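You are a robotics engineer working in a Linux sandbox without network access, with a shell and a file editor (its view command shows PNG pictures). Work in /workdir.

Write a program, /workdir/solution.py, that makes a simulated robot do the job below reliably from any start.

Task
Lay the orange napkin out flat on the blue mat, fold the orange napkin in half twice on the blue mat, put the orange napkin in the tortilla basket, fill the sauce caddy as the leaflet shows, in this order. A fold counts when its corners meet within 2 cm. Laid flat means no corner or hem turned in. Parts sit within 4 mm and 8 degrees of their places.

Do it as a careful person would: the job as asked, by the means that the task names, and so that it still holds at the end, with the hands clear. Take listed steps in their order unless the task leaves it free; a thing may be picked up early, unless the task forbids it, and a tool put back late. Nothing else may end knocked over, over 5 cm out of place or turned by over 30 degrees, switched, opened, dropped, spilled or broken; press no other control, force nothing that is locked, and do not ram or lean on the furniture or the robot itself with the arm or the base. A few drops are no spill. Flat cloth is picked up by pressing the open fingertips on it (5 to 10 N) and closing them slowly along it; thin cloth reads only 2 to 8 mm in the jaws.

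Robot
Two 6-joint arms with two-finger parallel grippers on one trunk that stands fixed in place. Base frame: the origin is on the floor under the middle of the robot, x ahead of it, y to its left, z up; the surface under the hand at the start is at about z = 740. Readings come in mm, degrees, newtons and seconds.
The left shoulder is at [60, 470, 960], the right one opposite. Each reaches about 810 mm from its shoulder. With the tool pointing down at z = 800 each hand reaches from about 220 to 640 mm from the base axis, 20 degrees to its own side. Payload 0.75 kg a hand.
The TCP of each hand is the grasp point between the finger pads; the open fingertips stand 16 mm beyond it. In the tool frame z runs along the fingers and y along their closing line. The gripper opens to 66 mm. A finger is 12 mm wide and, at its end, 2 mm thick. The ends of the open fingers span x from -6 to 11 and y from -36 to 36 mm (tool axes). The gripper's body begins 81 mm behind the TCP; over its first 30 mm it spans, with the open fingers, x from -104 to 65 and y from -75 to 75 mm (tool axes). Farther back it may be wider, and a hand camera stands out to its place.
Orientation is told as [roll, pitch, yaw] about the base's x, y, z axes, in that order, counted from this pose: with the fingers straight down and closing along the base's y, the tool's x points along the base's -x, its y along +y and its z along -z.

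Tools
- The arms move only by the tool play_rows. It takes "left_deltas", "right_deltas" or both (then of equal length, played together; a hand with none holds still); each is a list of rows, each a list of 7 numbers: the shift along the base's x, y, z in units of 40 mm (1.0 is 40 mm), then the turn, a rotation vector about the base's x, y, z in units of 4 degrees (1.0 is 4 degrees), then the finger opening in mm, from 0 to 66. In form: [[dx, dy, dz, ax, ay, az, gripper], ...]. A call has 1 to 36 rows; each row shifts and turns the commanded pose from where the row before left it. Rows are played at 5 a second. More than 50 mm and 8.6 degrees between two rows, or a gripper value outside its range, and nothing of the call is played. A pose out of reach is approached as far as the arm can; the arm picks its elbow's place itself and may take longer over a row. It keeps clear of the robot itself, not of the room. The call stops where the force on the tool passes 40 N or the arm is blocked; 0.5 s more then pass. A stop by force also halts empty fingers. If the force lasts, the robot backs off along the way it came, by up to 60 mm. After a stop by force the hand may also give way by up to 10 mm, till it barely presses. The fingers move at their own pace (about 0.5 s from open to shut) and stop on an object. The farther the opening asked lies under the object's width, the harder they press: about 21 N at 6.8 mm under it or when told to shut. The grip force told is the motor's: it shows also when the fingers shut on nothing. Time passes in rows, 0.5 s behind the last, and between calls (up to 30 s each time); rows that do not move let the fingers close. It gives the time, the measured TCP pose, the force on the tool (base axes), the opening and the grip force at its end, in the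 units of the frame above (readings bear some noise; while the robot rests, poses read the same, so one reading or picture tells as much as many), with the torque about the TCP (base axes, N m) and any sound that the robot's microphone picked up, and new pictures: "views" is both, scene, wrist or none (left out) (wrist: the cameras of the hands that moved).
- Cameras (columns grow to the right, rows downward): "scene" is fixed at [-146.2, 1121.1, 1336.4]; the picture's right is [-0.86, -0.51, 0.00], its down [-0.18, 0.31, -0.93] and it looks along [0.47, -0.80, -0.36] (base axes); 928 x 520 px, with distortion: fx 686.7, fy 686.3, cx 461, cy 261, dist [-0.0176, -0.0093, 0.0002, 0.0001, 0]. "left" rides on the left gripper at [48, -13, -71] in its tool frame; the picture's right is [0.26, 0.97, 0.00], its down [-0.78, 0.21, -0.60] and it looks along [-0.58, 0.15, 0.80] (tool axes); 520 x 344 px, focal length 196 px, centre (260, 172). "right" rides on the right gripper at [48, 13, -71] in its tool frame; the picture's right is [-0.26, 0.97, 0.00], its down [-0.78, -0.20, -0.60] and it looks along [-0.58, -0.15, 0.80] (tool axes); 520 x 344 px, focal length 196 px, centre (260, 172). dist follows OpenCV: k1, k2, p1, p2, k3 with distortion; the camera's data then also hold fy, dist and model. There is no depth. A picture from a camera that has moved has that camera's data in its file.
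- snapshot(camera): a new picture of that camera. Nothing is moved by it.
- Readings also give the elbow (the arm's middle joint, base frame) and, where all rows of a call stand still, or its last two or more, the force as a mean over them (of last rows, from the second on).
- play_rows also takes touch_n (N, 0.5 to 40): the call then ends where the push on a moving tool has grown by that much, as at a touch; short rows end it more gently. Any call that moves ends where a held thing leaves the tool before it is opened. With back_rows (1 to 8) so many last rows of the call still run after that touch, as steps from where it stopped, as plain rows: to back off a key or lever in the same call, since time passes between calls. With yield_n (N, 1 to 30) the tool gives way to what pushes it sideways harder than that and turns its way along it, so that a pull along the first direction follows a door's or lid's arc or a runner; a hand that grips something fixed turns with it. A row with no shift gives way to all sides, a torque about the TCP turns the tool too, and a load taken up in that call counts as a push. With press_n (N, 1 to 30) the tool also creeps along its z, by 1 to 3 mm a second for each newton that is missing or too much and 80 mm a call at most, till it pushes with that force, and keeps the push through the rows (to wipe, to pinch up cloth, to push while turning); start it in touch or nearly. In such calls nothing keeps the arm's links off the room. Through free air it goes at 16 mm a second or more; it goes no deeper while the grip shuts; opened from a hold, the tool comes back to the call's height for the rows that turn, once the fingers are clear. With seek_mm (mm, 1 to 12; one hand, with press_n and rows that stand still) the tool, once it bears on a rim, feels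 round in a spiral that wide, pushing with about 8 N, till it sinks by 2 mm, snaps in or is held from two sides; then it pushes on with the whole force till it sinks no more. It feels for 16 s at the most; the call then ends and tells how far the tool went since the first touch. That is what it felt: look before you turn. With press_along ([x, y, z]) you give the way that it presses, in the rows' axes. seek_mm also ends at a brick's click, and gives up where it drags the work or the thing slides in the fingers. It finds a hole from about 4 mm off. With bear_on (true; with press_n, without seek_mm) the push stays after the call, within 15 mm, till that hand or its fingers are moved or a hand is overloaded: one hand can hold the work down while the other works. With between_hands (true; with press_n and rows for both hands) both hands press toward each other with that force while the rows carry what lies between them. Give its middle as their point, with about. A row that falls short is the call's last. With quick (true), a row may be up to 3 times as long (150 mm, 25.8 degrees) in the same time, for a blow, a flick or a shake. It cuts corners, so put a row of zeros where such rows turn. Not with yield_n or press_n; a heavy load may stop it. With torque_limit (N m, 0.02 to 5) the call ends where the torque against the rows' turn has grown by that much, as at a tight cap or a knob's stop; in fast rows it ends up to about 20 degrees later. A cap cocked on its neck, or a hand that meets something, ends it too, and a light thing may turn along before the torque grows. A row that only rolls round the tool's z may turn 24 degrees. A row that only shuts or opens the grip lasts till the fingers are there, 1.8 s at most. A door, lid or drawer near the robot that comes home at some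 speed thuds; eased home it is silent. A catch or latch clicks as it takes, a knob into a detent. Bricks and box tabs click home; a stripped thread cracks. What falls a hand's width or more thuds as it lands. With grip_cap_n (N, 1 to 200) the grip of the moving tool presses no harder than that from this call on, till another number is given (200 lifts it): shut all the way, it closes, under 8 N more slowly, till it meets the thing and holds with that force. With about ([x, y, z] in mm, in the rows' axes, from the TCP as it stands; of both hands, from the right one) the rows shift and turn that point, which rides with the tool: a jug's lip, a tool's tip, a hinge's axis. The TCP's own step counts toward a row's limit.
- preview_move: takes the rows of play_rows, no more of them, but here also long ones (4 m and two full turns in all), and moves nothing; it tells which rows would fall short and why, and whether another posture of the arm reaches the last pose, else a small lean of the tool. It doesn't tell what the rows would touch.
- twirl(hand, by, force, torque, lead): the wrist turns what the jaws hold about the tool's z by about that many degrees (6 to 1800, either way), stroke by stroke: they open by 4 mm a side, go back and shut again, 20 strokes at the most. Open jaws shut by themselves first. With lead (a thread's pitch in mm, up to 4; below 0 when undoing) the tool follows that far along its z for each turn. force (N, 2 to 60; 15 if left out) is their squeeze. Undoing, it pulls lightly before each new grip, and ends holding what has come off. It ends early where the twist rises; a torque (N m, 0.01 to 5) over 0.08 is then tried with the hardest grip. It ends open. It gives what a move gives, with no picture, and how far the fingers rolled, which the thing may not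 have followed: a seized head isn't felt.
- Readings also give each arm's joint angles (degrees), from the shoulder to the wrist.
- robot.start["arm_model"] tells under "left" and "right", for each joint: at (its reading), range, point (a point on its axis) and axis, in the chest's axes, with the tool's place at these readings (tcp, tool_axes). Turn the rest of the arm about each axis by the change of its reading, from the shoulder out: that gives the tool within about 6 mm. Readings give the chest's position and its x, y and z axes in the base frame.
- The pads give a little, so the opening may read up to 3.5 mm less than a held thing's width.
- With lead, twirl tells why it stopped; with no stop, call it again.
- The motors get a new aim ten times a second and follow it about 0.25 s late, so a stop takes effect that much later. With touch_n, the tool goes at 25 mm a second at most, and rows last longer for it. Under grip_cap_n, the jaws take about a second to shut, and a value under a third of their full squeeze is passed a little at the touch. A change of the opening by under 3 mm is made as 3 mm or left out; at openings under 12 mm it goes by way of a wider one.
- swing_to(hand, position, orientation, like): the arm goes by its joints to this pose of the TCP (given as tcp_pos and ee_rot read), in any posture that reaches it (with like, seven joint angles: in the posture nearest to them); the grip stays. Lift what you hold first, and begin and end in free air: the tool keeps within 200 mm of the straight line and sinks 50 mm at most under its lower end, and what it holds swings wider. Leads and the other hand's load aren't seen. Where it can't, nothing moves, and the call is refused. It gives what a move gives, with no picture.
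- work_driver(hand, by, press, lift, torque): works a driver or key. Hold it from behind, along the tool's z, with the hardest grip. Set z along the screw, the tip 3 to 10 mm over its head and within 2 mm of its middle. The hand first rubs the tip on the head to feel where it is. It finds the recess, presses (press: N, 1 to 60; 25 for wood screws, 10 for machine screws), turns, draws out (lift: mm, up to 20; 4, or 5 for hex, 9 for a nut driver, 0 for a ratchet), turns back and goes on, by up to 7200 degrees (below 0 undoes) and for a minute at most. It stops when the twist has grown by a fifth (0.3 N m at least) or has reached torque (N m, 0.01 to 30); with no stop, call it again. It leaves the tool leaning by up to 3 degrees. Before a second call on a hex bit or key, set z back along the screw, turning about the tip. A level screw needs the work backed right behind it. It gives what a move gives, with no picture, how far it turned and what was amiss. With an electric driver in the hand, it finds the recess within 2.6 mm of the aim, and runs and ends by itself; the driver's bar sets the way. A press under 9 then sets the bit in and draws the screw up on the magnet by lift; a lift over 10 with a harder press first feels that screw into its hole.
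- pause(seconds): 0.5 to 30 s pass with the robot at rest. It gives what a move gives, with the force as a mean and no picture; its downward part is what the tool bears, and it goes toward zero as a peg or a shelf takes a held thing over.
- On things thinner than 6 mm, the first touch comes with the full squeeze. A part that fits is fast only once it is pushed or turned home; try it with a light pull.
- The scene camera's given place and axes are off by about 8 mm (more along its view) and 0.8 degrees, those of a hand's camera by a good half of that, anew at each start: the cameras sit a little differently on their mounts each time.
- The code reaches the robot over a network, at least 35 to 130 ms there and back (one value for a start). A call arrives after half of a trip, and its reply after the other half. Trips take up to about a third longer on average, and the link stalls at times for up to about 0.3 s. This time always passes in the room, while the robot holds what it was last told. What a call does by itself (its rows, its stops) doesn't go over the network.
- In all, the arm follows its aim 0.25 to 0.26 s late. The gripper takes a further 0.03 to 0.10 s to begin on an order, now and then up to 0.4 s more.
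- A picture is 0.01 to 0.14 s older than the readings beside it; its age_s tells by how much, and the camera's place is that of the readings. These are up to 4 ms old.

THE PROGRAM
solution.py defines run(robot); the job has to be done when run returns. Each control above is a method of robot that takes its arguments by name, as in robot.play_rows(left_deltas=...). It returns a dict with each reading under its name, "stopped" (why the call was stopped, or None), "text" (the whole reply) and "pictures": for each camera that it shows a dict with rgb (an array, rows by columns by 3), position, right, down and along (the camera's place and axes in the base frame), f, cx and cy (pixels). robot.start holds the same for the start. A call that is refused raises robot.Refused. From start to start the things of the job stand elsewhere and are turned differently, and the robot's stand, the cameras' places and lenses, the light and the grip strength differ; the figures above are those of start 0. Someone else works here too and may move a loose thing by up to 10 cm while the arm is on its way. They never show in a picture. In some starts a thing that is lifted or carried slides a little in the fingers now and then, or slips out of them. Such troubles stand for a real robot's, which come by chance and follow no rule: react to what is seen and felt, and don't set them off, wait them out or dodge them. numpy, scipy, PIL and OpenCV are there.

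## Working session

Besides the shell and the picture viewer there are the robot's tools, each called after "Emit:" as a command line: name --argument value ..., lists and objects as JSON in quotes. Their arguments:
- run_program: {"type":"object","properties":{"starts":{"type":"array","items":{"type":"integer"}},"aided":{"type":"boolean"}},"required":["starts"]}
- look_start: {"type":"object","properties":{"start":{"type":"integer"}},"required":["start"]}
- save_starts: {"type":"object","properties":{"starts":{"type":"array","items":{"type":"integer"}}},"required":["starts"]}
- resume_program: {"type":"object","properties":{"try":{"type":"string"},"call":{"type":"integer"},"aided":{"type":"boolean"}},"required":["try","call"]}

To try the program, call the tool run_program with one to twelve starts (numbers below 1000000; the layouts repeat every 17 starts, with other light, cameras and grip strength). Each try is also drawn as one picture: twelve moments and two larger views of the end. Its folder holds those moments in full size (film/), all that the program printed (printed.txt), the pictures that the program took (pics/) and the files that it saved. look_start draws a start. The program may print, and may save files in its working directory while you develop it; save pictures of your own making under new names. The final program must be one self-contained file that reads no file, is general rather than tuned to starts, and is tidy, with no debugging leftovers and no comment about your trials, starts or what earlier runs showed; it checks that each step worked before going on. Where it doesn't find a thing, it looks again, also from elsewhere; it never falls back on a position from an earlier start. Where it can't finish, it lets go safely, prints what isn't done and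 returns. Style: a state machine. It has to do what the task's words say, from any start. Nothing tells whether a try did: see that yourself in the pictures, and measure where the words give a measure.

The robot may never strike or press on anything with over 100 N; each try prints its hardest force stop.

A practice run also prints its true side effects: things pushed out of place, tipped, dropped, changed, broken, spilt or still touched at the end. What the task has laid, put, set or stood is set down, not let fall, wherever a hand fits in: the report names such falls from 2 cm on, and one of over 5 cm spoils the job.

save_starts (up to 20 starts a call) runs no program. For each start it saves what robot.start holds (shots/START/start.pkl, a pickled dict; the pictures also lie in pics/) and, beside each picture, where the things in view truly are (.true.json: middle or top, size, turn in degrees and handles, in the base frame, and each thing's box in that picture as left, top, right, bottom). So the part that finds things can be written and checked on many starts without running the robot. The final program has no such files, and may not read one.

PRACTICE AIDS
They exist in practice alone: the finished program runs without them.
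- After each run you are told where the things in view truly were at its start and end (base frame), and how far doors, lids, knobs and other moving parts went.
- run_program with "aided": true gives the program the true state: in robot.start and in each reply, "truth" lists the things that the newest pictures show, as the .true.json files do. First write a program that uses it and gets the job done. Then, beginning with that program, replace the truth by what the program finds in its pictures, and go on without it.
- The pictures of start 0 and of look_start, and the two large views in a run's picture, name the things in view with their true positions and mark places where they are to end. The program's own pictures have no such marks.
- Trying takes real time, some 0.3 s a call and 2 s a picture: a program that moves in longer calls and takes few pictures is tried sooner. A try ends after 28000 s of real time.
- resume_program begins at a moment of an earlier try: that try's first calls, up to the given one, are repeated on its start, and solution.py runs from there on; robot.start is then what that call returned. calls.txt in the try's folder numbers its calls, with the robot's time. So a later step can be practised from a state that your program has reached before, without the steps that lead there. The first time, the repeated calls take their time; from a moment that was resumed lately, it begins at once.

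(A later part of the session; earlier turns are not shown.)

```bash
        rest = widest - norm(rig.tip("left") - rig.tip("right")) / 2
        if rest > 2:
            steps = int(np.ceil(rest / 5))
            rig.play({side: [[0, arm.sign * rest / steps / 40, 0, 0, 0, 0, 0]] * steps
                      for side, arm in rig.arms.items()}, touch_n=4)
        return norm(rig.tip("left") - rig.tip("right")) / 2

    def after_slip(self):
        """Bring down what is still held."""
        hands = self.hands
        note('slip', why=self.rig.stopped)  # dev
        hands.forget_empty()
        if len(hands.headings) == 1 and hands.tips().popitem()[1][2] > MAT_Z + 110:
            self.trail(*hands.headings)
        elif hands.headings:
            hands.carry([({side: at(tip, MAT_Z + 16) for side, tip in hands.tips().items()}, 30)])
            hands.release(50)


# ---------------------------------------------------------------- folding the napkin and putting it away

class Folder:
    """Folds a spread napkin far to near, then left to right, and draws it into the basket."""

    def __init__(self, hands, flat):
        self.hands, self.rig = hands, hands.rig
        self.margins = flat.margins()
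        self.left, self.right = flat.corners[:2]    # the near corners of the lowest layer

    def axes(self):
        """Directions on the napkin: away from the robot, and to the right."""
        rightward = unit(self.right - self.left)
        return across(rightward), rightward

    def pinch(self, grabs):
        """Gives the stances in which the hands hold these edges, or None with the hands free."""
        stances = self.hands.plan(grabs)
        if stances and self.hands.pinch(grabs, stances):
            return stances
        self.hands.release(45)
        return None

    def follow(self, ways):
        """Move the held edges; if that fails, sets them down and gives false."""
        if self.rig.move(ways) and self.hands.holding():
            return True
        note('lost', why=self.rig.stopped)  # dev
        self.rig.move({side: pose(at(tip, MAT_Z + DROP_HEIGHT), pace=20) for side, tip in self.hands.tips().items()})
        self.hands.release()
        return False

    def fold_once(self, flat):
        """Both hands bring the far hem onto the near one."""
        rig, (away, rightward) = self.rig, self.axes()
        inward = {"left": rightward, "right": -rightward}
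        grabs = {side: Grab.at_edge(corner + 13 * inward[side], -away, 25, roll=3
                                    , still=OPT['still1']  # dev
                                    )
                 for side, corner in zip(HANDS, flat.corners[:1:-1])}
        stances = self.pinch(grabs)
        if not stances:
            return False
        starts = {side: tip[:2] for side, tip in self.hands.tips().items()}

        def arc(*stops):
            ways = {}
            for side, corner, far in zip(HANDS, (self.left, self.right), flat.corners[:1:-1]):
                end = corner + (starts[side] - far) @ rightward * rightward + 32 * away
                ways[side] = [pose(at(starts[side] + share * (end - starts[side]), MAT_Z + height),
                                   tool(stances[side][1]), pace=pace) for share, height, pace in stops]
            return ways

        if not self.follow(arc((0.08, 22, 14), (0.3, 78, 28), (0.58, 92, 28))):
            return False
        seen = [Sheet([rig.view(side)], corner, half=90).outer_corner(corner, away, inward[side])
                for side, corner in zip(HANDS, (self.left, self.right))]
        note('mid1', l=None if seen[0] is None else seen[0] - self.left, r=None if seen[1] is None else seen[1] - self.right)  # dev
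        self.left, self.right = (old if new is None else new for old, new in zip((self.left, self.right), seen))
        ways = arc((0.85, 55, 28), (1, DROP_HEIGHT, 15))
        if not self.follow(ways):
            return False
        rig.settle({side: way[-1][:2] for side, way in ways.items()}, tries=1)
        note('over1', _tips=self.hands.tips(), _low=(self.left, self.right))  # dev
        self.hands.release()
        return True

    def misses_once(self, halved):
        """For each hand: the top layer's corner on its side, and the way from there to the lower one."""
        (away, rightward), misses = self.axes(), {}
        for side, corner, crease, inward in zip(HANDS, (self.left, self.right), halved.corners[:1:-1],
                                                (rightward, -rightward)):
            guess = corner + 2 * ((crease - corner) @ away - HALF) * away
            top = halved.top_corner(guess, away, inward, (self.margins["far"], self.margins[side]))
            misses[side] = top, corner - top
            note('miss1', side=side[0], guess=corner - guess, miss=corner - top)  # dev
        return misses

    def square_once(self, misses):
        """Draw the top layer's corners onto the lower ones."""
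        away, rightward = self.axes()
        self.hands.nudge({
            side: (top + (26 if shift @ away < 2 else 85) * away + 26 * inward, shift)
            for (side, (top, shift)), inward in zip(misses.items(), (rightward, -rightward)) if norm(shift) > 3.5})

    def fold_twice(self, halved, reach):
        """The left hand turns the left half over like a page; None if it got only one layer."""
        rig, (away, rightward) = self.rig, self.axes()
        corner = halved.outer_corner(self.left, away, rightward)
        corner = self.left if corner is None else corner
        stances = self.pinch({"left": Grab.at_edge(corner + 18 * away, rightward, reach, roll=OPT['roll2'])})
        if not stances:
            return None
        start, middle = rig.tip("left")[:2], (self.left + self.right) / 2
        length = norm(start - middle)

        def swing(angle, radius, height, yaw):
            level = np.sqrt(radius ** 2 - height ** 2) * along(angle)
            return pose(at(middle + level @ [-rightward, away], MAT_Z + height),
                        tool(stances["left"][1] + yaw), pace=22)

        if not self.follow({"left": [swing(12, length - 14, 14, 0), swing(17, length - 28, 32, 0)]}):
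            return None
        left_behind = Sheet([rig.view("left")], corner, half=120).share(corner + 3 * (away + rightward), away, rightward)
        note('mid2', behind=float(left_behind), w=rig.arms['left'].width)  # dev
        if left_behind > 0.5:
            rig.move({"left": pose(at(start, MAT_Z + 20), pace=14)})
            self.hands.release()
            return None
        beside = (start - corner) @ away - 6
        end = pose(at(self.right + beside * away - (reach + 6) * rightward, MAT_Z + DROP_HEIGHT),
                   tool(stances["left"][1]), pace=15)
        if not self.follow({"left": [swing(40, 0.92 * length, 56, 25), swing(92, 0.98 * length, 53, 55),
                                     swing(125, length, 45, 40), swing(152, length, 35, 20), end]}):
            return False
        rig.settle({"left": end[:2]}, tries=1)
        note('over2', _tips=self.hands.tips(), _low=(self.left, self.right))  # dev
        self.hands.release()
        return True

    def miss_twice(self, folded):
        """The top layer's corner, and the way from there to the lowest one."""
        away, rightward = self.axes()
        guess = self.right + 2 * ((folded.corners[0] - self.right) @ rightward + HALF) * rightward
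        top = folded.top_corner(guess, away, -rightward, (self.margins["near"], self.margins["left"]))
        note('miss2', guess=self.right - guess, miss=self.right - top, outer=folded.corners[1] - self.right)  # dev
        return top, self.right - top

    def square_twice(self, top, shift):
        away, rightward = self.axes()
        depths = [26 if shift @ inward < 2 else 80 for inward in (away, -rightward)]
        self.hands.nudge({"right": (top + np.dot(depths, [away, -rightward]), shift)})

    def put_away(self, folded, basket):
        """Take the napkin by its spine and trail it over the rim into the basket."""
        rig, (near_left, near_right, far_right, far_left) = self.rig, folded.corners
        inward = unit(near_right + far_right - near_left - far_left)
        spine = folded.outline[norm(folded.outline - (near_left + far_left) / 2).argmin()]
        stances = self.pinch({"left": Grab.at_edge(spine, inward, OPT['reach3'], roll=6)})
        if not stances:
            return False
        start, ahead = rig.tip("left")[:2], along(90 + basket[2])
        end = basket[:2] + (HALF / 2 - OPT['reach3'] + 10) * ahead
        guides = np.array([start, start - 110 * inward, end - 170 * ahead, end])
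        tail, way = start + 90 * inward, []
        for u in np.linspace(0, 1, 15)[1:]:
            point = np.dot([(1 - u) ** 3, 3 * u * (1 - u) ** 2, 3 * u * u * (1 - u), u ** 3], guides)
            pull = unit(point - tail)
            tail = point - 90 * pull
            height = np.interp(norm(end - point), [0, 25, 110, 190, 300], [20, 32, OPT['h3'], OPT['h3'], 24])
            way.append(pose(at(point, MAT_Z + height), tool(stances["left"][1] + wrap(bearing(pull) - bearing(-inward))),
                            pace=22))
        if not self.follow({"left": way[:3]}):  # dev
            return False  # dev
        rig.picture('left'); note('mid3', w=rig.arms['left'].width); way = way[3:]  # dev
        if not self.follow({"left": way}):
            return False
        rig.picture('left'); note('over3')  # dev
        self.hands.release(50)
        return True


HALF = 146.0    # from the hems to the crease of a true fold
E
cat > src/i_caddy.py <<'E'


# ---------------------------------------------------------------- filling the caddy

CARRY_Z = 884.0    # a foot at this height passes over everything on the table
# Right-hand poses (x, y, z, heading, tilt) that show the right part of the table.
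OVERVIEW = [(520, -400, 1040, 0, 10), (440, -440, 1060, 0, -12), (290, -440, 1060, 0, -15),
            (430, -560, 1050, 90, -15)]


def posts_of(colour, place, foot):
    if colour == "metal":
        return [[*place, 18, foot + 68]]
    return [[*place, 18, foot + 82], [*place, 11, foot + 122]]


class Filler:
    """The right hand sets the bottles and shakers into the caddy, one by one."""

    def __init__(self, hands):
        self.hands, self.rig, self.room = hands, hands.rig, hands.room
        self.arm = self.rig.arms["right"]
        self.caddy = None
        self.waiting = list(CRUETS)
        self.places = {}     # on the table; the shakers' names are only guessed until `told_apart`
        self.told_apart = False
        self.origin = self.tilt = self.offset = None    # of the held thing; its foot from the fingertips

    def empty_holes(self):
        return list(range(len(CRUETS) - len(self.waiting), len(CRUETS)))

    def take_stock(self, shift=(0, 0, 0)):
        """Look over the right part of the table; true if the caddy and all waiting things are found."""
        views = [self.rig.look({"right": [self.hands.raised("right", 905),
                                          pose(np.add(tip, shift), tool(heading, tilt), OPEN)]})[0]
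                 for *tip, heading, tilt in OVERVIEW]
        self.room.leaflet = find_leaflet(views, self.room.mat) or self.room.leaflet
        window = (225, -660), (760, -215)
        found = self.locate_caddy(views, window)
        holes = [] if self.caddy is None else placed(self.caddy, HOLES)
        self.places, self.told_apart = {}, False
        for colour in dict.fromkeys(CRUETS[name] for name in self.waiting):
            names = [name for name in self.waiting if CRUETS[name] == colour]
            self.places.update(zip(names, find_standing(views, colour, len(names), *window,
                                                        taken=[*holes, *self.places.values()])))
        self.post_all()
        note('stock', caddy=self.caddy, places={k[:3]: v.round().tolist() for k, v in self.places.items()}, leaflet=self.room.leaflet[0])  # dev
        return found and len(self.places) == len(self.waiting)

    def locate_caddy(self, views, window):
        """Find the caddy by its holes or, once these are mostly filled, by the bottles in it."""
        empty, guesses = self.empty_holes(), [] if self.caddy is None else [self.caddy]
        if len(empty) > 3:
            guesses.append(find_caddy(views, empty))
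        else:
            red, yellow = (find_standing(views, colour, 1, *window) for colour in ("red", "yellow"))
            if red and yellow:
                angle = bearing(yellow[0] - red[0])
                guesses.append(np.r_[red[0] - turn2(angle) @ HOLES[0], angle])
        fits = [fit_caddy(views, guess, empty) for guess in guesses if guess is not None]
        caddy, points = max(fits, key=lambda fit: fit[1], default=(None, 0))
        if points > 25 * len(empty):
            self.caddy = caddy
        return points > 25 * len(empty)

    def post_all(self):
        """Tell the room where everything stands."""
        for number, (name, colour) in enumerate(CRUETS.items()):
            self.room.posts.pop(name, None)
            if name in self.places:
                self.room.posts[name] = posts_of(colour, self.places[name], TABLE_Z)
            elif name not in self.waiting:
                self.room.posts[name] = posts_of(colour, placed(self.caddy, HOLES[number]), SEAT_Z)
        if self.caddy is not None:
            self.room.posts["caddy"] = ([[x, y, 6, z + 5] for x, y, z in placed(self.caddy, BOARD)]
                                        + [[x, y, 42, PLATE_Z] for x, y in placed(self.caddy, HOLES)])

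    def tell_shakers_apart(self):
        """Look at each waiting shaker from the side and name it; false if one is not there."""
        names, looks = list(self.places), []
        for name in names:
            place = self.places[name]
            heading = self.room.astride("right", at(place, 890), 24, OPEN, name)[1]
            view, = self.rig.look({"right": [self.hands.raised("right", 900),
                                             pose(at(place - 75 * along(heading), 895), tool(heading, 24), OPEN)]})
            found = find_standing([view], "metal", 1, place - 26, place + 26)
            if not found:
                return False
            looks.append((found[0], shaker_looks(view, found[0])[-len(names):]))
            note('shaker', at=found[0], looks=np.round(shaker_looks(view, found[0]) * 100))  # dev
        order = max(itertools.permutations(looks), key=lambda way: np.trace([look for _, look in way]))
        self.places, self.told_apart = dict(zip(names, (place for place, _ in order))), True
        self.post_all()
        return True

    def plan(self, name):
        """The fingers' tilt, and the hand's headings at the thing and at its hole."""
        hole = placed(self.caddy, HOLES[self.empty_holes()[0]])
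        options = []
        for tilt in (8, 14, 20, 26, 32):
            cost, taking = self.room.astride("right", at(self.places[name], TABLE_Z + GRIP_HEIGHT), tilt, 58, name)
            more, giving = self.room.astride("right", at(hole, SEAT_Z + GRIP_HEIGHT), tilt, 44, name)
            options.append((cost + more + (tilt / 20) ** 2, tilt, taking, giving))
        note('plan', k=name, best=np.array(min(options)))  # dev
        if np.isinf(min(options)[0]):
            raise Trouble(f"the hand has no room to set the {name}")
        return min(options)[1:]

    def pick(self, name, tilt, heading):
        """Look at the thing from close by, grip it and lift it; true if it is held."""
        rig, axes, colour, place = self.rig, tool(heading, tilt), CRUETS[name], self.places[name]
        profile, offset = profile_of(colour), GRIP_HEIGHT * UP + 12 * axes[:, 2]
        over = at(place + offset[:2], TABLE_Z + profile[-1, 1] + 28)
        view, = rig.look({"right": [self.hands.raised("right", 905), pose(at(over, 905), axes, 58), pose(over)]})
        found = find_standing([view], colour, 1, place - 30, place + 30)
        note('pre', k=name, d=found[0] - place if found else None)  # dev
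        if not found:
            return False
        tip = at(found[0], TABLE_Z) + offset
        rig.move({"right": [pose(at(tip, over[2] - 6), axes, pace=12), pose(tip + 8 * UP, pace=20)]})
        rig.move({"right": pose(tip, axes, pace=5)})
        place = fit_outline([rig.view("right")], profile, standing, found[0], [5, 5])[0]
        rig.move({"right": [pose(grip=0), pose()]})
        if 30 < self.arm.width < 40:
            axes, tip = self.arm.pose()
            self.origin, self.tilt = place, tilt
            self.offset = axes.T @ (at(place, TABLE_Z) - tip) * [1, 0, 1]
            note('gripped', w=self.arm.width, offset=self.offset)  # dev
            if self.bring([(at(place, TABLE_Z + 20), 10), (at(place, CARRY_Z), 30)], heading):
                return True
        self.let_go(58)
        return False

    def foot(self):
        axes, tip = self.arm.pose()
        return tip + axes @ self.offset

    def goal(self, foot, heading):
        """The fingertips' place and axes at which the held thing stands upright on that point."""
        axes = tool(heading, self.tilt)
        return foot - axes @ self.offset, axes

    def bring(self, path, heading, rest=0):
        """Take the held thing's foot through (point, pace) waypoints; true if it is still held."""
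        way = [pose(*self.goal(foot, heading), pace=pace) for foot, pace in path]
        return self.rig.move({"right": way}, rest) and self.arm.width > 30

    def let_go(self, opening):
        tip = self.rig.tip("right")
        self.rig.move({"right": [pose(grip=opening), pose(), pose(tip + 12 * UP, pace=6),
                                 pose(at(tip, max(tip[2] + 12, 905)), pace=25)]}, rest=1)
        self.origin = None

    def mind_slide(self, view, profile):
        """Take it into account if the thing has slid or tipped in the fingers."""
        axes = self.arm.pose()[0]
        shift, pitch = find_slide(view, profile, axes @ tool(0, self.tilt).T, self.foot(), axes[:, 1])
        note('slide', shift=axes.T @ shift, pitch=pitch)  # dev
        if norm(shift) > 4.5 or abs(pitch) > 5:
            self.offset = self.offset + axes.T @ shift
            self.tilt += pitch * (abs(pitch) > 3)

    def sight_hole(self, view):
        """Where the next hole is, by this picture; None if it is not seen."""
        empty = self.empty_holes()
        caddy, points = fit_caddy([view], self.caddy, empty)
        note('sight', d=caddy - self.caddy, n=points)  # dev
        if points < 8 * min(len(empty), 3):
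            return None
        self.caddy = caddy
        return placed(caddy, HOLES[empty[0]])

    def sink(self, depth):
        """Lower the held thing in small steps until it bears on something or is that low."""
        lags = []
        while self.foot()[2] > depth and sum(lags[-2:]) < 3.2 and len(lags) < 16:
            before = self.foot()[2]
            self.rig.play({"right": [[0, 0, -0.05, 0, 0, 0, 0]] * 2})
            lags.append(4 - (before - self.foot()[2]))
        note('sunk', z=float(self.foot()[2]), lags=np.array(lags))  # dev
        return max(sum(lags[-2:]), 0)

    def insert(self, name, heading):
        """Carry the held thing to its hole and seat it; true if it went in."""
        rig, profile = self.rig, profile_of(CRUETS[name])
        hole = placed(self.caddy, HOLES[self.empty_holes()[0]])
        if not self.bring([(at(hole, CARRY_Z), 35)], heading, rest=2):
            return False
        view = rig.view("right")
        self.mind_slide(view, profile)
        steps = np.arange(-6, 6.1, 0.5)
        aims = np.array(list(itertools.product(steps, steps)))
        chances = np.exp(-norm(aims) ** 2 / 8)
        hole = self.sight_hole(view)
        for attempt in range(10):
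            if attempt % 3 == 0:
                if hole is None or not self.bring([(at(hole, PLATE_Z + 12), 20)], heading, rest=2):
                    return False
                view = rig.view("right")
                self.mind_slide(view, profile)
                self.sight_foot(view, profile)
                seen = self.sight_hole(view)
                hole = hole if seen is None else seen
            above = at(hole + aims[chances.argmax()], PLATE_Z + 5)
            if not self.bring([(above, 4)], heading):
                return False
            rig.settle({"right": self.goal(above, heading)}, within=1.3)
            tried = self.foot()[:2] - hole
            note('peck', tried=tried)  # dev
            strain = self.sink(SEAT_Z - 8)
            if self.foot()[2] < SEAT_Z + 9:
                return self.arm.width > 30
            chances *= 1 - 0.95 * np.exp(-norm(aims - tried) ** 2 / 4)
            rig.play({"right": [[0, 0, (strain + 9) / 120, 0, 0, 0, 0]] * 3})
        return False

    def sight_foot(self, view, profile):
        """Correct where the held thing's foot is taken to be, by its outline in this picture."""
        axes, foot = self.arm.pose()[0], self.foot()

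        def frames(places):
            upright, feet = standing(places)
            return upright @ axes @ tool(0, self.tilt).T, feet + (foot[2] - TABLE_Z) * UP

        place = fit_outline([view], profile, frames, foot[:2], [3, 3], below=25)[0]
        note('foot', d=axes.T @ at(place - foot[:2], 0))  # dev
        self.offset = self.offset + 0.8 * axes.T @ at(place - foot[:2], 0)

    def put_back(self, heading):
        """Stand what is still held where it was taken from."""
        if self.origin is not None and self.arm.width > 30:
            self.rig.move({"right": pose(self.rig.tip("right") + max(CARRY_Z - self.foot()[2], 0) * UP, pace=20)})
            self.bring([(at(self.origin, CARRY_Z), 35), (at(self.origin, TABLE_Z + 14), 20)], heading)
            self.sink(TABLE_Z - 10)
        self.let_go(58)

    def stands_in_hole(self, name):
        hole = placed(self.caddy, HOLES[self.empty_holes()[0]])
        found = find_standing([self.rig.view("right")], CRUETS[name], 1, hole - 20, hole + 20)
        note('seated', k=name, d=found[0] - hole if found else None)  # dev
        return bool(found) and norm(found[0] - hole) < 12

    def set_next(self):
        """Set the next thing into its hole; false if that failed and the table needs a new look."""
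        name = self.waiting[0]
        if CRUETS[name] == "metal" and not (self.told_apart or self.tell_shakers_apart()):
            return False
        tilt, taking, giving = self.plan(name)
        if not self.pick(name, tilt, taking):
            return False
        if not self.insert(name, giving):
            self.put_back(taking)
            return False
        self.let_go(44)
        if not self.stands_in_hole(name):
            self.rig.move({"right": pose(self.rig.tip("right") + 40 * UP, grip=OPEN)}, rest=2)
            if not self.stands_in_hole(name):
                return False
        del self.places[self.waiting.pop(0)]
        self.post_all()
        return True
E
python3 - <<'E'
exec(open('/workdir/dev/lib.py').read())
# sign check of the pitch/tilt relation and upright frame
A=tool(30,14); P=turn(7*A[:,1]); item=P   # thing tipped by +7 about the closing axis
for t in (7,21): print(t,(A@tool(0,t).T)[:,2].round(3).tolist())
print(item[:,2].round(3).tolist())
E
```

```text
7 [-0.106, -0.061, 0.993]
21 [0.106, 0.061, 0.993]
[0.106, 0.061, 0.993]
```

```bash
cd /workdir; ls -la src dev; wc -l src/*; cat dev/build.sh
```

```text
dev:
total 184
drwxr-xr-x  2 agent agent 4096 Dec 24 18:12 .
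drwxr-xr-x 11 agent agent 4096 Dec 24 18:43 ..
-rw-r--r--  1 agent agent 3148 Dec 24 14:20 base0.py
-rw-r--r--  1 agent agent  453 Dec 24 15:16 brief.py
-rwxr-xr-x  1 agent agent  270 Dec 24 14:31 build.sh
-rw-r--r--  1 agent agent 4361 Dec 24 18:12 c1.py
-rw-r--r--  1 agent agent 3434 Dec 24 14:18 cal0.py
-rw-r--r--  1 agent agent  946 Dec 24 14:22 cal1.py
-rw-r--r--  1 agent agent 1714 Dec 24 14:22 cal2.py
-rw-r--r--  1 agent agent 3884 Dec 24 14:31 e1.py
-rw-r--r--  1 agent agent 5010 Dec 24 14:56 e2.py
-rw-r--r--  1 agent agent 2339 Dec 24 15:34 e3.py
-rw-r--r--  1 agent agent 3559 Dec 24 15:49 e4.py
-rw-r--r--  1 agent agent 4454 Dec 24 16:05 e5.py
-rw-r--r--  1 agent agent 1461 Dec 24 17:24 e6.py
-rw-r--r--  1 agent agent 1539 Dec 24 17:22 e7.py
-rw-r--r--  1 agent agent 1928 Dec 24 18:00 e8.py
-rw-r--r--  1 agent agent 1869 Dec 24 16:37 fake.py
-rw-r--r--  1 agent agent 4436 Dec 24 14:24 fing.py
-rw-r--r--  1 agent agent  694 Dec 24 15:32 fv.py
-rw-r--r--  1 agent agent  603 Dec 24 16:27 fv2.py
-rw-r--r--  1 agent agent 3717 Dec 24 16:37 lib.py
-rw-r--r--  1 agent agent  899 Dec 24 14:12 mont.py
-rw-r--r--  1 agent agent  802 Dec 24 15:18 pinches.py
-rw-r--r--  1 agent agent  600 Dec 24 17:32 shots.py
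-rw-r--r--  1 agent agent 1042 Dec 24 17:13 show.py
-rw-r--r--  1 agent agent 1775 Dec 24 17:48 stiff.py
-rw-r--r--  1 agent agent 1750 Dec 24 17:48 stiff2.py
-rw-r--r--  1 agent agent 1598 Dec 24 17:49 stiff3.py
-rw-r--r--  1 agent agent 1201 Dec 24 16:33 t10.py
-rw-r--r--  1 agent agent 1329 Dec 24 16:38 t11.py
-rw-r--r--  1 agent agent 1161 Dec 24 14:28 t2.py
-rw-r--r--  1 agent agent 1124 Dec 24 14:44 t3.py
-rw-r--r--  1 agent agent  327 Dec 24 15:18 t4.py
-rw-r--r--  1 agent agent  611 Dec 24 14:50 t5.py
-rw-r--r--  1 agent agent 1602 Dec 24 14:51 t6.py
-rw-r--r--  1 agent agent  546 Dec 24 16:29 t7.py
-rw-r--r--  1 agent agent 1854 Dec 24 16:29 t8.py
-rw-r--r--  1 agent agent  886 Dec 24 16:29 t9.py
-rw-r--r--  1 agent agent  496 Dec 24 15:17 t_cal.py
-rw-r--r--  1 agent agent  860 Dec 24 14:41 v1.py
-rw-r--r--  1 agent agent 2662 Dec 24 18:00 x.py

src:
total 136
drwxr-xr-x  2 agent agent  4096 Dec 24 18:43 .
drwxr-xr-x 11 agent agent  4096 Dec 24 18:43 ..
-rw-r--r--  1 agent agent 14012 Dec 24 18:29 a_core.py
-rw-r--r--  1 agent agent  7294 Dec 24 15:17 b_calib.py
-rw-r--r--  1 agent agent  8327 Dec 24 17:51 c_rig.py
-rw-r--r--  1 agent agent  4711 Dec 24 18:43 d_room.py
-rw-r--r--  1 agent agent 11206 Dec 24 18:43 e_sheet.py
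-rw-r--r--  1 agent agent  8487 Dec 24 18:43 f_cloth.py
-rw-r--r--  1 agent agent 16828 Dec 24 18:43 g_napkin.py
-rw-r--r--  1 agent agent 13983 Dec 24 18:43 h_things.py
-rw-r--r--  1 agent agent 13363 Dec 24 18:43 i_caddy.py
-rw-r--r--  1 agent agent  5098 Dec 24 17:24 z_dev.py
   322 src/a_core.py
   146 src/b_calib.py
   180 src/c_rig.py
    87 src/d_room.py
   204 src/e_sheet.py
   170 src/f_cloth.py
   320 src/g_napkin.py
   285 src/h_things.py
   261 src/i_caddy.py
    78 src/z_dev.py
  2053 total
#!/bin/bash
# build.sh [experiment file] : dev build;  build.sh final : clean build
cd /workdir
if [ "$1" == final ]; then cat src/[a-y]_*.py > solution.py; else cat src/[a-y]_*.py src/z_dev.py $1 > solution.py; fi
python3 -m py_compile solution.py && wc -l solution.py
```

```bash
cd /workdir; cat src/a_*.py src/b_*.py
```

```text
"""Spread and fold the napkin, lay it in the basket, then fill the sauce caddy.

Lengths are in mm and angles in degrees. All poses are true poses in the base
frame: each arm first calibrates itself on the mat and on its own fingers.
"""
import functools
import itertools
import re

import cv2
import numpy as np
from scipy.ndimage import gaussian_filter, gaussian_filter1d, map_coordinates, maximum_filter1d, median_filter
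from scipy.optimize import least_squares

HANDS = ("left", "right")
UP = np.array([0.0, 0.0, 1.0])
TABLE_Z = 740.0
MAT_Z = 742.0
MAT_HALF = np.array([190.0, 200.0])
OPEN = 66.0
TIP = np.array([3.5, 0.0, 16.0])    # middle between the fingertips, tool frame
WRIST_REACH = 592.0                 # from the shoulder to the wrist, with a margin
HAND_LENGTH = 200.0                 # from the wrist to the TCP
LEAST_RISE = 12.5                   # of the upper arm over the level
LINK_LENGTH = 305.0                 # upper arm and forearm

# Balls (x, y, z in the tool frame, radius) that cover the hand's body and one shut finger.
BODY = np.array([[x, y, -96, 15] for x in np.linspace(-91, 52, 7) for y in np.linspace(-62, 62, 6)]
                + [[48, 0, -75, 22], [0, 0, -135, 45], [0, 0, -168, 42]])
FINGER = np.array([[3, 2, 11, 5], [3, 4, -3, 8], [3, 7, -20, 12], [3, 11, -42, 18], [0, 16, -66, 22]])

# Outline of the two open fingers in the left camera's view (tool frame):
# inner edge, tip, outer edge. The right camera sees its mirror image.
FINGERS = np.array([
    [[-14.6, -35.3, -46.7], [-1.4, -32.9, 16.1], [9.0, -32.9, 16.1], [21.2, -50.8, -36.7]],
    [[-14.8, 33.1, -46.7], [-1.4, 32.9, 16.0], [8.8, 32.9, 16.1], [18.0, 43.6, -22.0]]])


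class Trouble(Exception):
    """The job cannot go on."""


# ---------------------------------------------------------------- geometry

def unit(v):
    return np.asarray(v, float) / (np.linalg.norm(v) + 1e-9)


def norm(v):
    return np.linalg.norm(v, axis=-1)


def wrap(angle, period=360.0):
    return (angle + period / 2) % period - period / 2


def bearing(v):
    return np.degrees(np.arctan2(v[1], v[0]))


def along(angle):
    return np.array([np.cos(np.radians(angle)), np.sin(np.radians(angle))])


def across(v):
    """The plane vector turned by a quarter turn to the left."""
    return np.array([-v[1], v[0]])


def at(xy, z):
    return np.array([xy[0], xy[1], z], float)


def turn(rotvec):
    return cv2.Rodrigues(np.radians(np.asarray(rotvec, float)))[0]


def turn_of(matrix):
    return np.degrees(cv2.Rodrigues(np.asarray(matrix, float))[0].ravel())


def turn2(angle):
    return turn([0, 0, angle])[:2, :2]


def tool(heading, tilt=0.0, roll=0.0):
    """Tool axes: the camera looks towards `heading`, the fingers lean that way by `tilt`."""
    return turn([0, 0, heading]) @ turn([0, -tilt, 0]) @ turn([roll, 0, 0]) @ np.diag([-1.0, 1, -1])


def sample(image, pixels):
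    return map_coordinates(image, [pixels[..., 1], pixels[..., 0]], order=1, mode="nearest")


class View:
    """A picture with the pose of its camera."""

    def __init__(self, picture, axes, position):
        self.rgb, self.axes, self.position = picture["rgb"], axes, position
        self.focal = picture["f"]
        self.centre = np.array([picture["cx"], picture["cy"]]) - 0.5
        self.fingers = []

    def free(self):
        """The part of the picture that the fingers do not hide."""
        free = np.ones(self.rgb.shape[:2], np.uint8)
        for root, inner, outer, back in self.fingers:
            outline = [inner + 6 * (root - inner), inner, outer, outer + 9 * (back - outer)]
            cv2.fillPoly(free, [np.int32(outline)], 0)
        return cv2.erode(free, np.ones((7, 7)))

    def project(self, points):
        local = (np.asarray(points) - self.position) @ self.axes
        return local[..., :2] / np.maximum(local[..., 2:], 1.0) * self.focal + self.centre

    def rays(self, pixels):
        flat = (np.asarray(pixels, float) - self.centre) / self.focal
        return np.concatenate([flat, np.ones(flat.shape[:-1] + (1,))], -1) @ self.axes.T

    def on_plane(self, pixels, z):
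        rays = self.rays(pixels)
        depth = (z - self.position[2]) / np.minimum(rays[..., 2:], -0.02)
        return self.position[:2] + depth * rays[..., :2]

    def shows(self, pixels, margin=0):
        size = np.array(self.rgb.shape[1::-1])
        return np.all((pixels >= margin) & (pixels <= size - 1 - margin), axis=-1)

    def sees(self, pixels):
        return self.shows(pixels, 1) & (sample(self.free, pixels) > 0)


# ---------------------------------------------------------------- one arm

class Arm:
    """Kinematics of one arm, and the errors that lie between its readings and the truth."""

    JOINTS = [0, 1, 3, 4, 5, 6]
    # Spread of: six joint offsets, base shift, camera turn and camera shift on the hand.
    SPREAD = np.array([1.3, 0.6, 0.6, 3, 2, 3] + [5.0] * 3 + [0.45] * 3 + [4.5] * 3)
    # How far friction holds each joint back, and how far it sags under the wrist and the tool.
    PLAY = np.array([0.28, -0.12, 0.4, 0.07, 0.07, 0.29])
    SAG = np.array([[0, 0.49, 1.14, 0, 0, 0], [0, 1.0, -0.28, 1.95, 1.39, 0]])

    def __init__(self, side, start):
        model = start["arm_model"][side]
        chest = np.array(start["chest position"])
        self.side = side
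        self.sign = 1 if side == "left" else -1
        self.zero = np.array(model["at"])[self.JOINTS]
        self.limits = np.array(model["range"])[self.JOINTS]
        self.joint_axes = [unit(a) for a in np.array(model["axis"])[self.JOINTS]]
        self.joint_points = np.array(model["point"])[self.JOINTS] + chest
        self.shoulder = self.joint_points[1]
        u, _, v = np.linalg.svd(np.array(model["tool_axes"]).T)
        self.zero_pose = u @ v, np.array(model["tcp"]) + chest
        self.roll_sign = np.sign(self.joint_axes[5] @ self.zero_pose[0][:, 2])
        self.errors = np.zeros(15)
        self.grip = OPEN
        self.note(start)
        self.ways = np.zeros(6)                 # the way that each joint last turned
        self.lead = self.needed_lead(self.joints)    # from the tool to its command

    def note(self, reply):
        roll, pitch, yaw = reply[self.side + "_ee_rot"]
        self.read_axes = tool(yaw, -pitch, roll)
        self.read_tcp = np.array(reply[self.side + "_tcp_pos"])
        self.joints = np.array(reply[self.side + "_joint angles"])[self.JOINTS]
        self.width = reply[self.side + "_gripper_width"]
        self.force = np.array(reply[self.side + "_force"])

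    def forward(self, joints):
        """Tool axes, TCP and Jacobian."""
        rot, shift, axes, points = np.eye(3), np.zeros(3), [], []
        for axis, point, angle in zip(self.joint_axes, self.joint_points, joints - self.zero):
            axes.append(rot @ axis)
            points.append(rot @ point + shift)
            step = turn(axes[-1] * angle)
            rot, shift = step @ rot, step @ (shift - points[-1]) + points[-1]
        tcp = rot @ self.zero_pose[1] + shift
        jacobian = np.vstack([np.transpose(axes), np.radians(np.cross(axes, tcp - points).T)])
        return rot @ self.zero_pose[0], tcp, jacobian

    def solve(self, axes, tcp, joints):
        """Joint angles for a pose, going on from the given ones."""
        for _ in range(25):
            now_axes, now_tcp, jacobian = self.forward(joints)
            miss = np.r_[turn_of(axes @ now_axes.T), tcp - now_tcp]
            if norm(miss) < 0.05:
                break
            joints = joints + self.joint_step(jacobian, miss)
            joints[2] = max(joints[2], 12)
        return joints

    @staticmethod
    def joint_step(jacobian, motion):
        step = np.linalg.solve(jacobian.T @ jacobian + 0.003 * np.eye(6), jacobian.T @ motion)
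        return step * min(1.0, 20 / (np.abs(step).max() + 1e-9))

    def needed_lead(self, joints):
        """The turn and shift by which the command must lead the tool against sag and friction."""
        axes, _, jacobian = self.forward(joints)
        hand = np.radians(np.cross(jacobian[:3].T, HAND_LENGTH * axes[:, 2])[:, 2])
        levers = np.array([jacobian[5] - hand, jacobian[5]]) / 10
        play = self.PLAY + [0, abs(levers[0, 1]), 0, 0, 0, 0]
        return jacobian @ ((self.SAG * levers).sum(0) + self.ways * play)

    def leading(self, rows, press):
        """The rows to command so that the soft arm follows the given ones."""
        joints, led = self.joints, []
        strain = (self.lead - self.needed_lead(joints)) * bool(press)
        for row in rows:
            motion = np.r_[4 * np.array(row[3:6]), 40 * np.array(row[:3])]
            step = self.joint_step(self.forward(joints)[2], motion)
            joints = joints + step
            joints[2] = max(joints[2], 12)
            self.ways = np.clip(self.ways + 14 * step * (np.abs(step) > 0.02), -1, 1)
            self.lead[:3] = turn(motion[:3]) @ self.lead[:3]
            extra = self.needed_lead(joints) + strain - self.lead
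            for share in (1, 0.5, 0.25, 0):
                whole = motion + share * extra
                if norm(whole[:3]) < 8.55 and norm(whole[3:]) < 49.8:
                    break
            self.lead = self.lead + share * extra
            led.append([*whole[3:] / 40, *whole[:3] / 4, row[6]])
        return np.array(led)

    def follow(self, reply, rows, press):
        """Take in the reply to these rows; a press leaves the command behind and below the tool."""
        axes, tcp = self.read_axes, self.read_tcp
        self.note(reply)
        self.grip = float(rows[-1][6])
        if "now the measured one" in reply["text"]:
            self.lead = np.zeros(6)
        elif press:
            asked = np.sum(rows, 0)
            self.lead[:3] += 4 * asked[3:6] - turn_of(self.read_axes @ axes.T)
            self.lead[3:5] += 40 * asked[:2] - (self.read_tcp - tcp)[:2]
            reach = norm((self.read_tcp - self.shoulder)[:2]) / 1000
            self.lead[5] = self.needed_lead(self.joints)[5] - 4.5 * reach ** 2 * (press + 1.5)
        else:
            self.lead = self.needed_lead(self.joints)

    def correction(self, joints, errors):
        """The rigid motion that takes the hand as it is read to the hand as it is."""
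        read_axes, read_tcp, _ = self.forward(joints)
        axes, tcp, _ = self.forward(joints + errors[:6])
        rot = axes @ read_axes.T
        return rot, tcp + errors[6:9] - rot @ read_tcp

    def pose(self):
        """True tool axes and the true place of the fingertips."""
        rot, shift = self.correction(self.joints, self.errors)
        axes = rot @ self.read_axes
        return axes, rot @ self.read_tcp + shift + axes @ TIP

    def reading_for(self, axes, tip, joints):
        """The axes, TCP and joint angles that are read when the fingertips truly stand so."""
        offsets = self.errors[:6]
        joints = self.solve(axes, tip - axes @ TIP - self.errors[6:9], joints + offsets) - offsets
        joints[5] = np.clip(wrap(joints[5]), -166, 166)
        return self.forward(joints)[:2] + (joints,)

    def overreach(self, axes, tip):
        """By about how much the wrist lies too far or too low for the arm; at most 0 if in reach."""
        span = tip - axes @ TIP - HAND_LENGTH * axes[:, 2] - self.shoulder
        length = norm(span)
        rise = np.arcsin(span[2] / length) + np.arccos(min(length / (2 * LINK_LENGTH), 1))
        return max(length - WRIST_REACH, 3 * (LEAST_RISE - np.degrees(rise)))

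    def outward(self, point):
        return bearing(np.asarray(point)[:2] - self.shoulder[:2])

    def leaned(self, tip, axes, least=0.0):
        """These tool axes, leaning away from the shoulder as far as it takes to reach the point."""
        sideways = at(-across(along(self.outward(tip))), 0)
        best = np.inf, axes
        for lean in np.arange(least, 70, 1.5):
            leaning = turn(lean * sideways) @ axes
            beyond = self.overreach(leaning, tip)
            if beyond <= 0:
                return leaning
            best = min(best, (beyond + lean / 20, leaning), key=lambda entry: entry[0])
        return best[1]

    def balls(self, axes, tip, opening=OPEN):
        """Centres and radii of balls that cover the hand and the forearm."""
        hand = np.vstack([BODY, FINGER + [0, opening / 2, 0, 0],
                          FINGER * [1, -1, 1, 1] - [0, opening / 2, 0, 0]])
        tcp = tip - axes @ TIP
        wrist = tcp - HAND_LENGTH * axes[:, 2]
        span = wrist - self.shoulder
        rise = np.sqrt(max(LINK_LENGTH ** 2 - span @ span / 4, 0))
        elbow = wrist - span / 2 + rise * unit(np.cross(np.cross(span, UP), span))
        forearm = np.linspace(wrist, elbow, 8)
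        return np.vstack([tcp + hand[:, :3] @ axes.T, forearm]), np.r_[hand[:, 3], [40.0] * 8]

    def raw(self, picture):
        """A picture of this hand's camera together with the arm's readings."""
        return dict(picture, joints=self.joints, tool=self.read_axes, tcp=self.read_tcp,
                    width=self.width)

    def mounted(self, raw, errors):
        """The view in the tool frame."""
        axes = raw["tool"].T @ np.column_stack([raw["right"], raw["down"], raw["along"]])
        position = raw["tool"].T @ (raw["position"] - raw["tcp"])
        return View(raw, turn(errors[9:12]) @ axes, position + errors[12:15])

    def view(self, raw, errors=None):
        """The view in the base frame."""
        errors = self.errors if errors is None else errors
        local = self.mounted(raw, errors)
        rot, shift = self.correction(raw["joints"], errors)
        position = rot @ (raw["tcp"] + raw["tool"] @ local.position) + shift
        view = View(raw, rot @ raw["tool"] @ local.axes, position)
        view.fingers = local.project(self.fingers(raw["width"]))
        return view

    def fingers(self, opening=OPEN):
        inward = np.array([[[0, 1, 0]], [[0, -1, 0]]]) * (OPEN - opening) / 2
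        return (FINGERS + inward) * [1, self.sign, 1]


# ---------------------------------------------------------------- calibration

def smooth(rgb, sigma=0.8):
    return cv2.GaussianBlur(rgb.astype(np.float32), (0, 0), sigma)


def is_mat(image):
    red, green, blue = np.moveaxis(image, -1, 0)
    return (blue - green > 0.13 * blue) & (blue - red > 0.3 * blue) & (blue > 35)


def is_table(image):
    red, green, blue = np.moveaxis(image, -1, 0)
    return (green > 1.05 * red) & (green > 1.04 * blue) & (green > 40)


def mat_border(rgb):
    """Sub-pixel points on the border between the mat and the table."""
    image = smooth(rgb)
    mat, table = is_mat(image), is_table(image)
    tint = image[..., 2] - image[..., 1]
    outlines = cv2.findContours(mat.astype(np.uint8), cv2.RETR_EXTERNAL, cv2.CHAIN_APPROX_NONE)[0]
    outlines = [c[::3, 0] for c in outlines if cv2.contourArea(c) > 1200]
    if not outlines:
        return np.zeros((0, 2))
    points = np.vstack(outlines)
    slope_y, slope_x = np.gradient(cv2.GaussianBlur(tint, (0, 0), 1.5))
    outward = -np.stack([slope_x, slope_y], -1)[points[:, 1], points[:, 0]]
    outward /= norm(outward)[:, None] + 1e-9
    steps = np.linspace(-5, 5, 21)
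    lines = points[:, None] + steps[:, None] * outward[:, None]
    good = np.all((lines > 1) & (lines < np.array(rgb.shape[1::-1]) - 2), axis=(1, 2))
    good &= (sample(mat * 1.0, lines[:, 0]) > 0.9) & (sample(table * 1.0, lines[:, -1]) > 0.9)
    profile = sample(tint, lines[good])
    inner, outer = profile[:, :3].mean(1, keepdims=True), profile[:, -3:].mean(1, keepdims=True)
    offset = np.trapezoid((profile - outer) / (inner - outer), steps, axis=1) - 5
    return points[good] + offset[:, None] * outward[good]


def mat_distance(points, mat):
    """Signed distance from the mat's border; `mat` is x, y and turn."""
    beyond = np.abs((points - mat[:2]) @ turn2(mat[2])) - (MAT_HALF - 10)
    return norm(np.maximum(beyond, 0)) + np.minimum(beyond.max(-1), 0) - 10


def finger_probes(corners):
    """Points on the outline's edges (pixels), their outward normals and their edges' numbers."""
    shares = [np.linspace(0.1, 0.95, 14), np.linspace(0.3, 0.7, 4), np.linspace(0.05, 0.9, 14)]
    points, normals, edges = [], [], []
    for finger, edge in itertools.product(range(2), range(3)):
        a, b = corners[finger, edge:edge + 2]
        normal = unit(across(b - a))
        normal *= np.sign(normal @ (a - corners[finger].mean(0)))
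        points.append(a + shares[edge][:, None] * (b - a))
        normals += [normal] * len(shares[edge])
        edges += [(finger, edge)] * len(shares[edge])
    return np.vstack(points), np.array(normals), np.array(edges)


def finger_misses(arm, raw, errors, found):
    points, edges = found
    corners = arm.mounted(raw, errors).project(arm.fingers())
    a, b = corners[edges[:, 0], edges[:, 1]], corners[edges[:, 0], edges[:, 1] + 1]
    return ((points - a) * across((b - a).T).T).sum(1) / norm(b - a)


def find_fingers(arm, raws):
    """Fit the camera's seat on the hand to the open fingers; gives the outline points used."""
    # The fingers are what stays dark in every picture.
    grey = smooth(np.mean([raw["rgb"].mean(2) for raw in raws], 0), 0.7)
    colour = smooth(np.mean([np.ptp(smooth(raw["rgb"]), axis=2) for raw in raws], 0), 0.7)
    image = grey + 2 * colour
    seat = arm.mounted(raws[0], arm.errors)
    fingers = arm.fingers()
    normals = finger_probes(seat.project(fingers))[1]
    shares = np.linspace(0.1, 0.9, 6)[:, None, None, None]
    solid = (fingers[:, :3] + shares * np.diff(fingers, axis=1)).reshape(-1, 3)
    sides = np.tile(normals[[0, 14, 18, 32, 46, 50]], (len(shares), 1))
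    grid = np.array(list(itertools.product(np.arange(-16, 16.1, 1.6), repeat=3)))
    pixels = seat.project(solid - grid[:, None])
    outer, inner = sample(image, pixels + 4 * sides), sample(image, pixels - 3 * sides)
    arm.errors[12:15] = grid[np.clip((outer - inner) / (outer + inner), -0.1, 0.3).sum(1).argmax()]
    for reach in (7, 4, 3):
        probes, normals, edges = finger_probes(arm.mounted(raws[0], arm.errors).project(fingers))
        steps = np.arange(-reach, reach + 0.1, 0.25)
        profile = sample(grey if reach == 3 else image,
                         probes[:, None] + steps[:, None] * normals[:, None])
        rise = profile[:, 8:] - profile[:, :-8]
        weight = np.maximum(rise - 0.6 * rise.max(1, keepdims=True), 0) + 1e-9
        offset = (weight * steps[4:-4]).sum(1) / weight.sum(1)
        clear = rise.max(1) > 8
        found = (probes + offset[:, None] * normals)[clear], edges[clear]

        def misses(seat_errors):
            errors = np.r_[np.zeros(9), seat_errors]
            return np.r_[finger_misses(arm, raws[0], errors, found) / 0.7,
                         seat_errors / Arm.SPREAD[9:]]

        arm.errors[9:] = least_squares(misses, arm.errors[9:], loss="soft_l1").x
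    return found


def calibrate(arms, raws):
    """Fit both arms' errors and the mat's place; gives the mat and the typical miss in pixels."""
    outlines = {side: find_fingers(arms[side], raws[side]) for side in HANDS}
    borders = {side: [mat_border(raw["rgb"]) for raw in raws[side]] for side in HANDS}

    def spots(side, errors, step=(0, 0)):
        return np.vstack([arms[side].view(raw, errors).on_plane(border + step, MAT_Z)
                          for raw, border in zip(raws[side], borders[side])])

    seen = np.vstack([spots(side, arms[side].errors) for side in HANDS])
    seen = seen[norm(seen - np.median(seen, 0)) < 450] if len(seen) else seen
    if len(seen) < 200:
        return None, np.inf

    # Gauss-Newton steps under a robust weight that narrows.
    values = np.r_[arms["left"].errors, arms["right"].errors,
                   np.percentile(seen, [4, 96], axis=0).mean(0), 0.0]
    prior = 0.5 / np.r_[Arm.SPREAD, Arm.SPREAD, np.inf, np.inf, 1.0]
    for width in (20, 12, 8, 5, 3, 1.5, 0.8, 0.5, 0.5):
        normal, gradient, typical = np.diag(prior ** 2), prior ** 2 * values, []
        for number, side in enumerate(HANDS):
            own = np.r_[15 * number:15 * number + 15, 30:33]
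            here, right, below = (mat_distance(spots(side, values[own][:15], step), values[30:])
                                  for step in ([0, 0], [1, 0], [0, 1]))
            pixel = np.maximum(np.hypot(right - here, below - here), 0.8)
            near = np.abs(here) < 20 + 3 * width

            def misses(own_values):
                errors, mat = own_values[:15], own_values[15:]
                return np.r_[(mat_distance(spots(side, errors), mat) / pixel)[near],
                             2 * finger_misses(arms[side], raws[side][0], errors, outlines[side])]

            now = misses(values[own])
            jacobian = np.column_stack([(misses(values[own] + step) - now) / 0.01
                                        for step in 0.01 * np.eye(18)])
            weight = 1 / (1 + (now / width) ** 2)
            normal[np.ix_(own, own)] += jacobian.T @ (weight[:, None] * jacobian)
            gradient[own] += jacobian.T @ (weight * now)
            typical.append(np.median(np.abs(here / pixel)))
        values = values - np.linalg.solve(normal, gradient)
    arms["left"].errors, arms["right"].errors = values[:15], values[15:30]
    return values[30:], max(typical)
```

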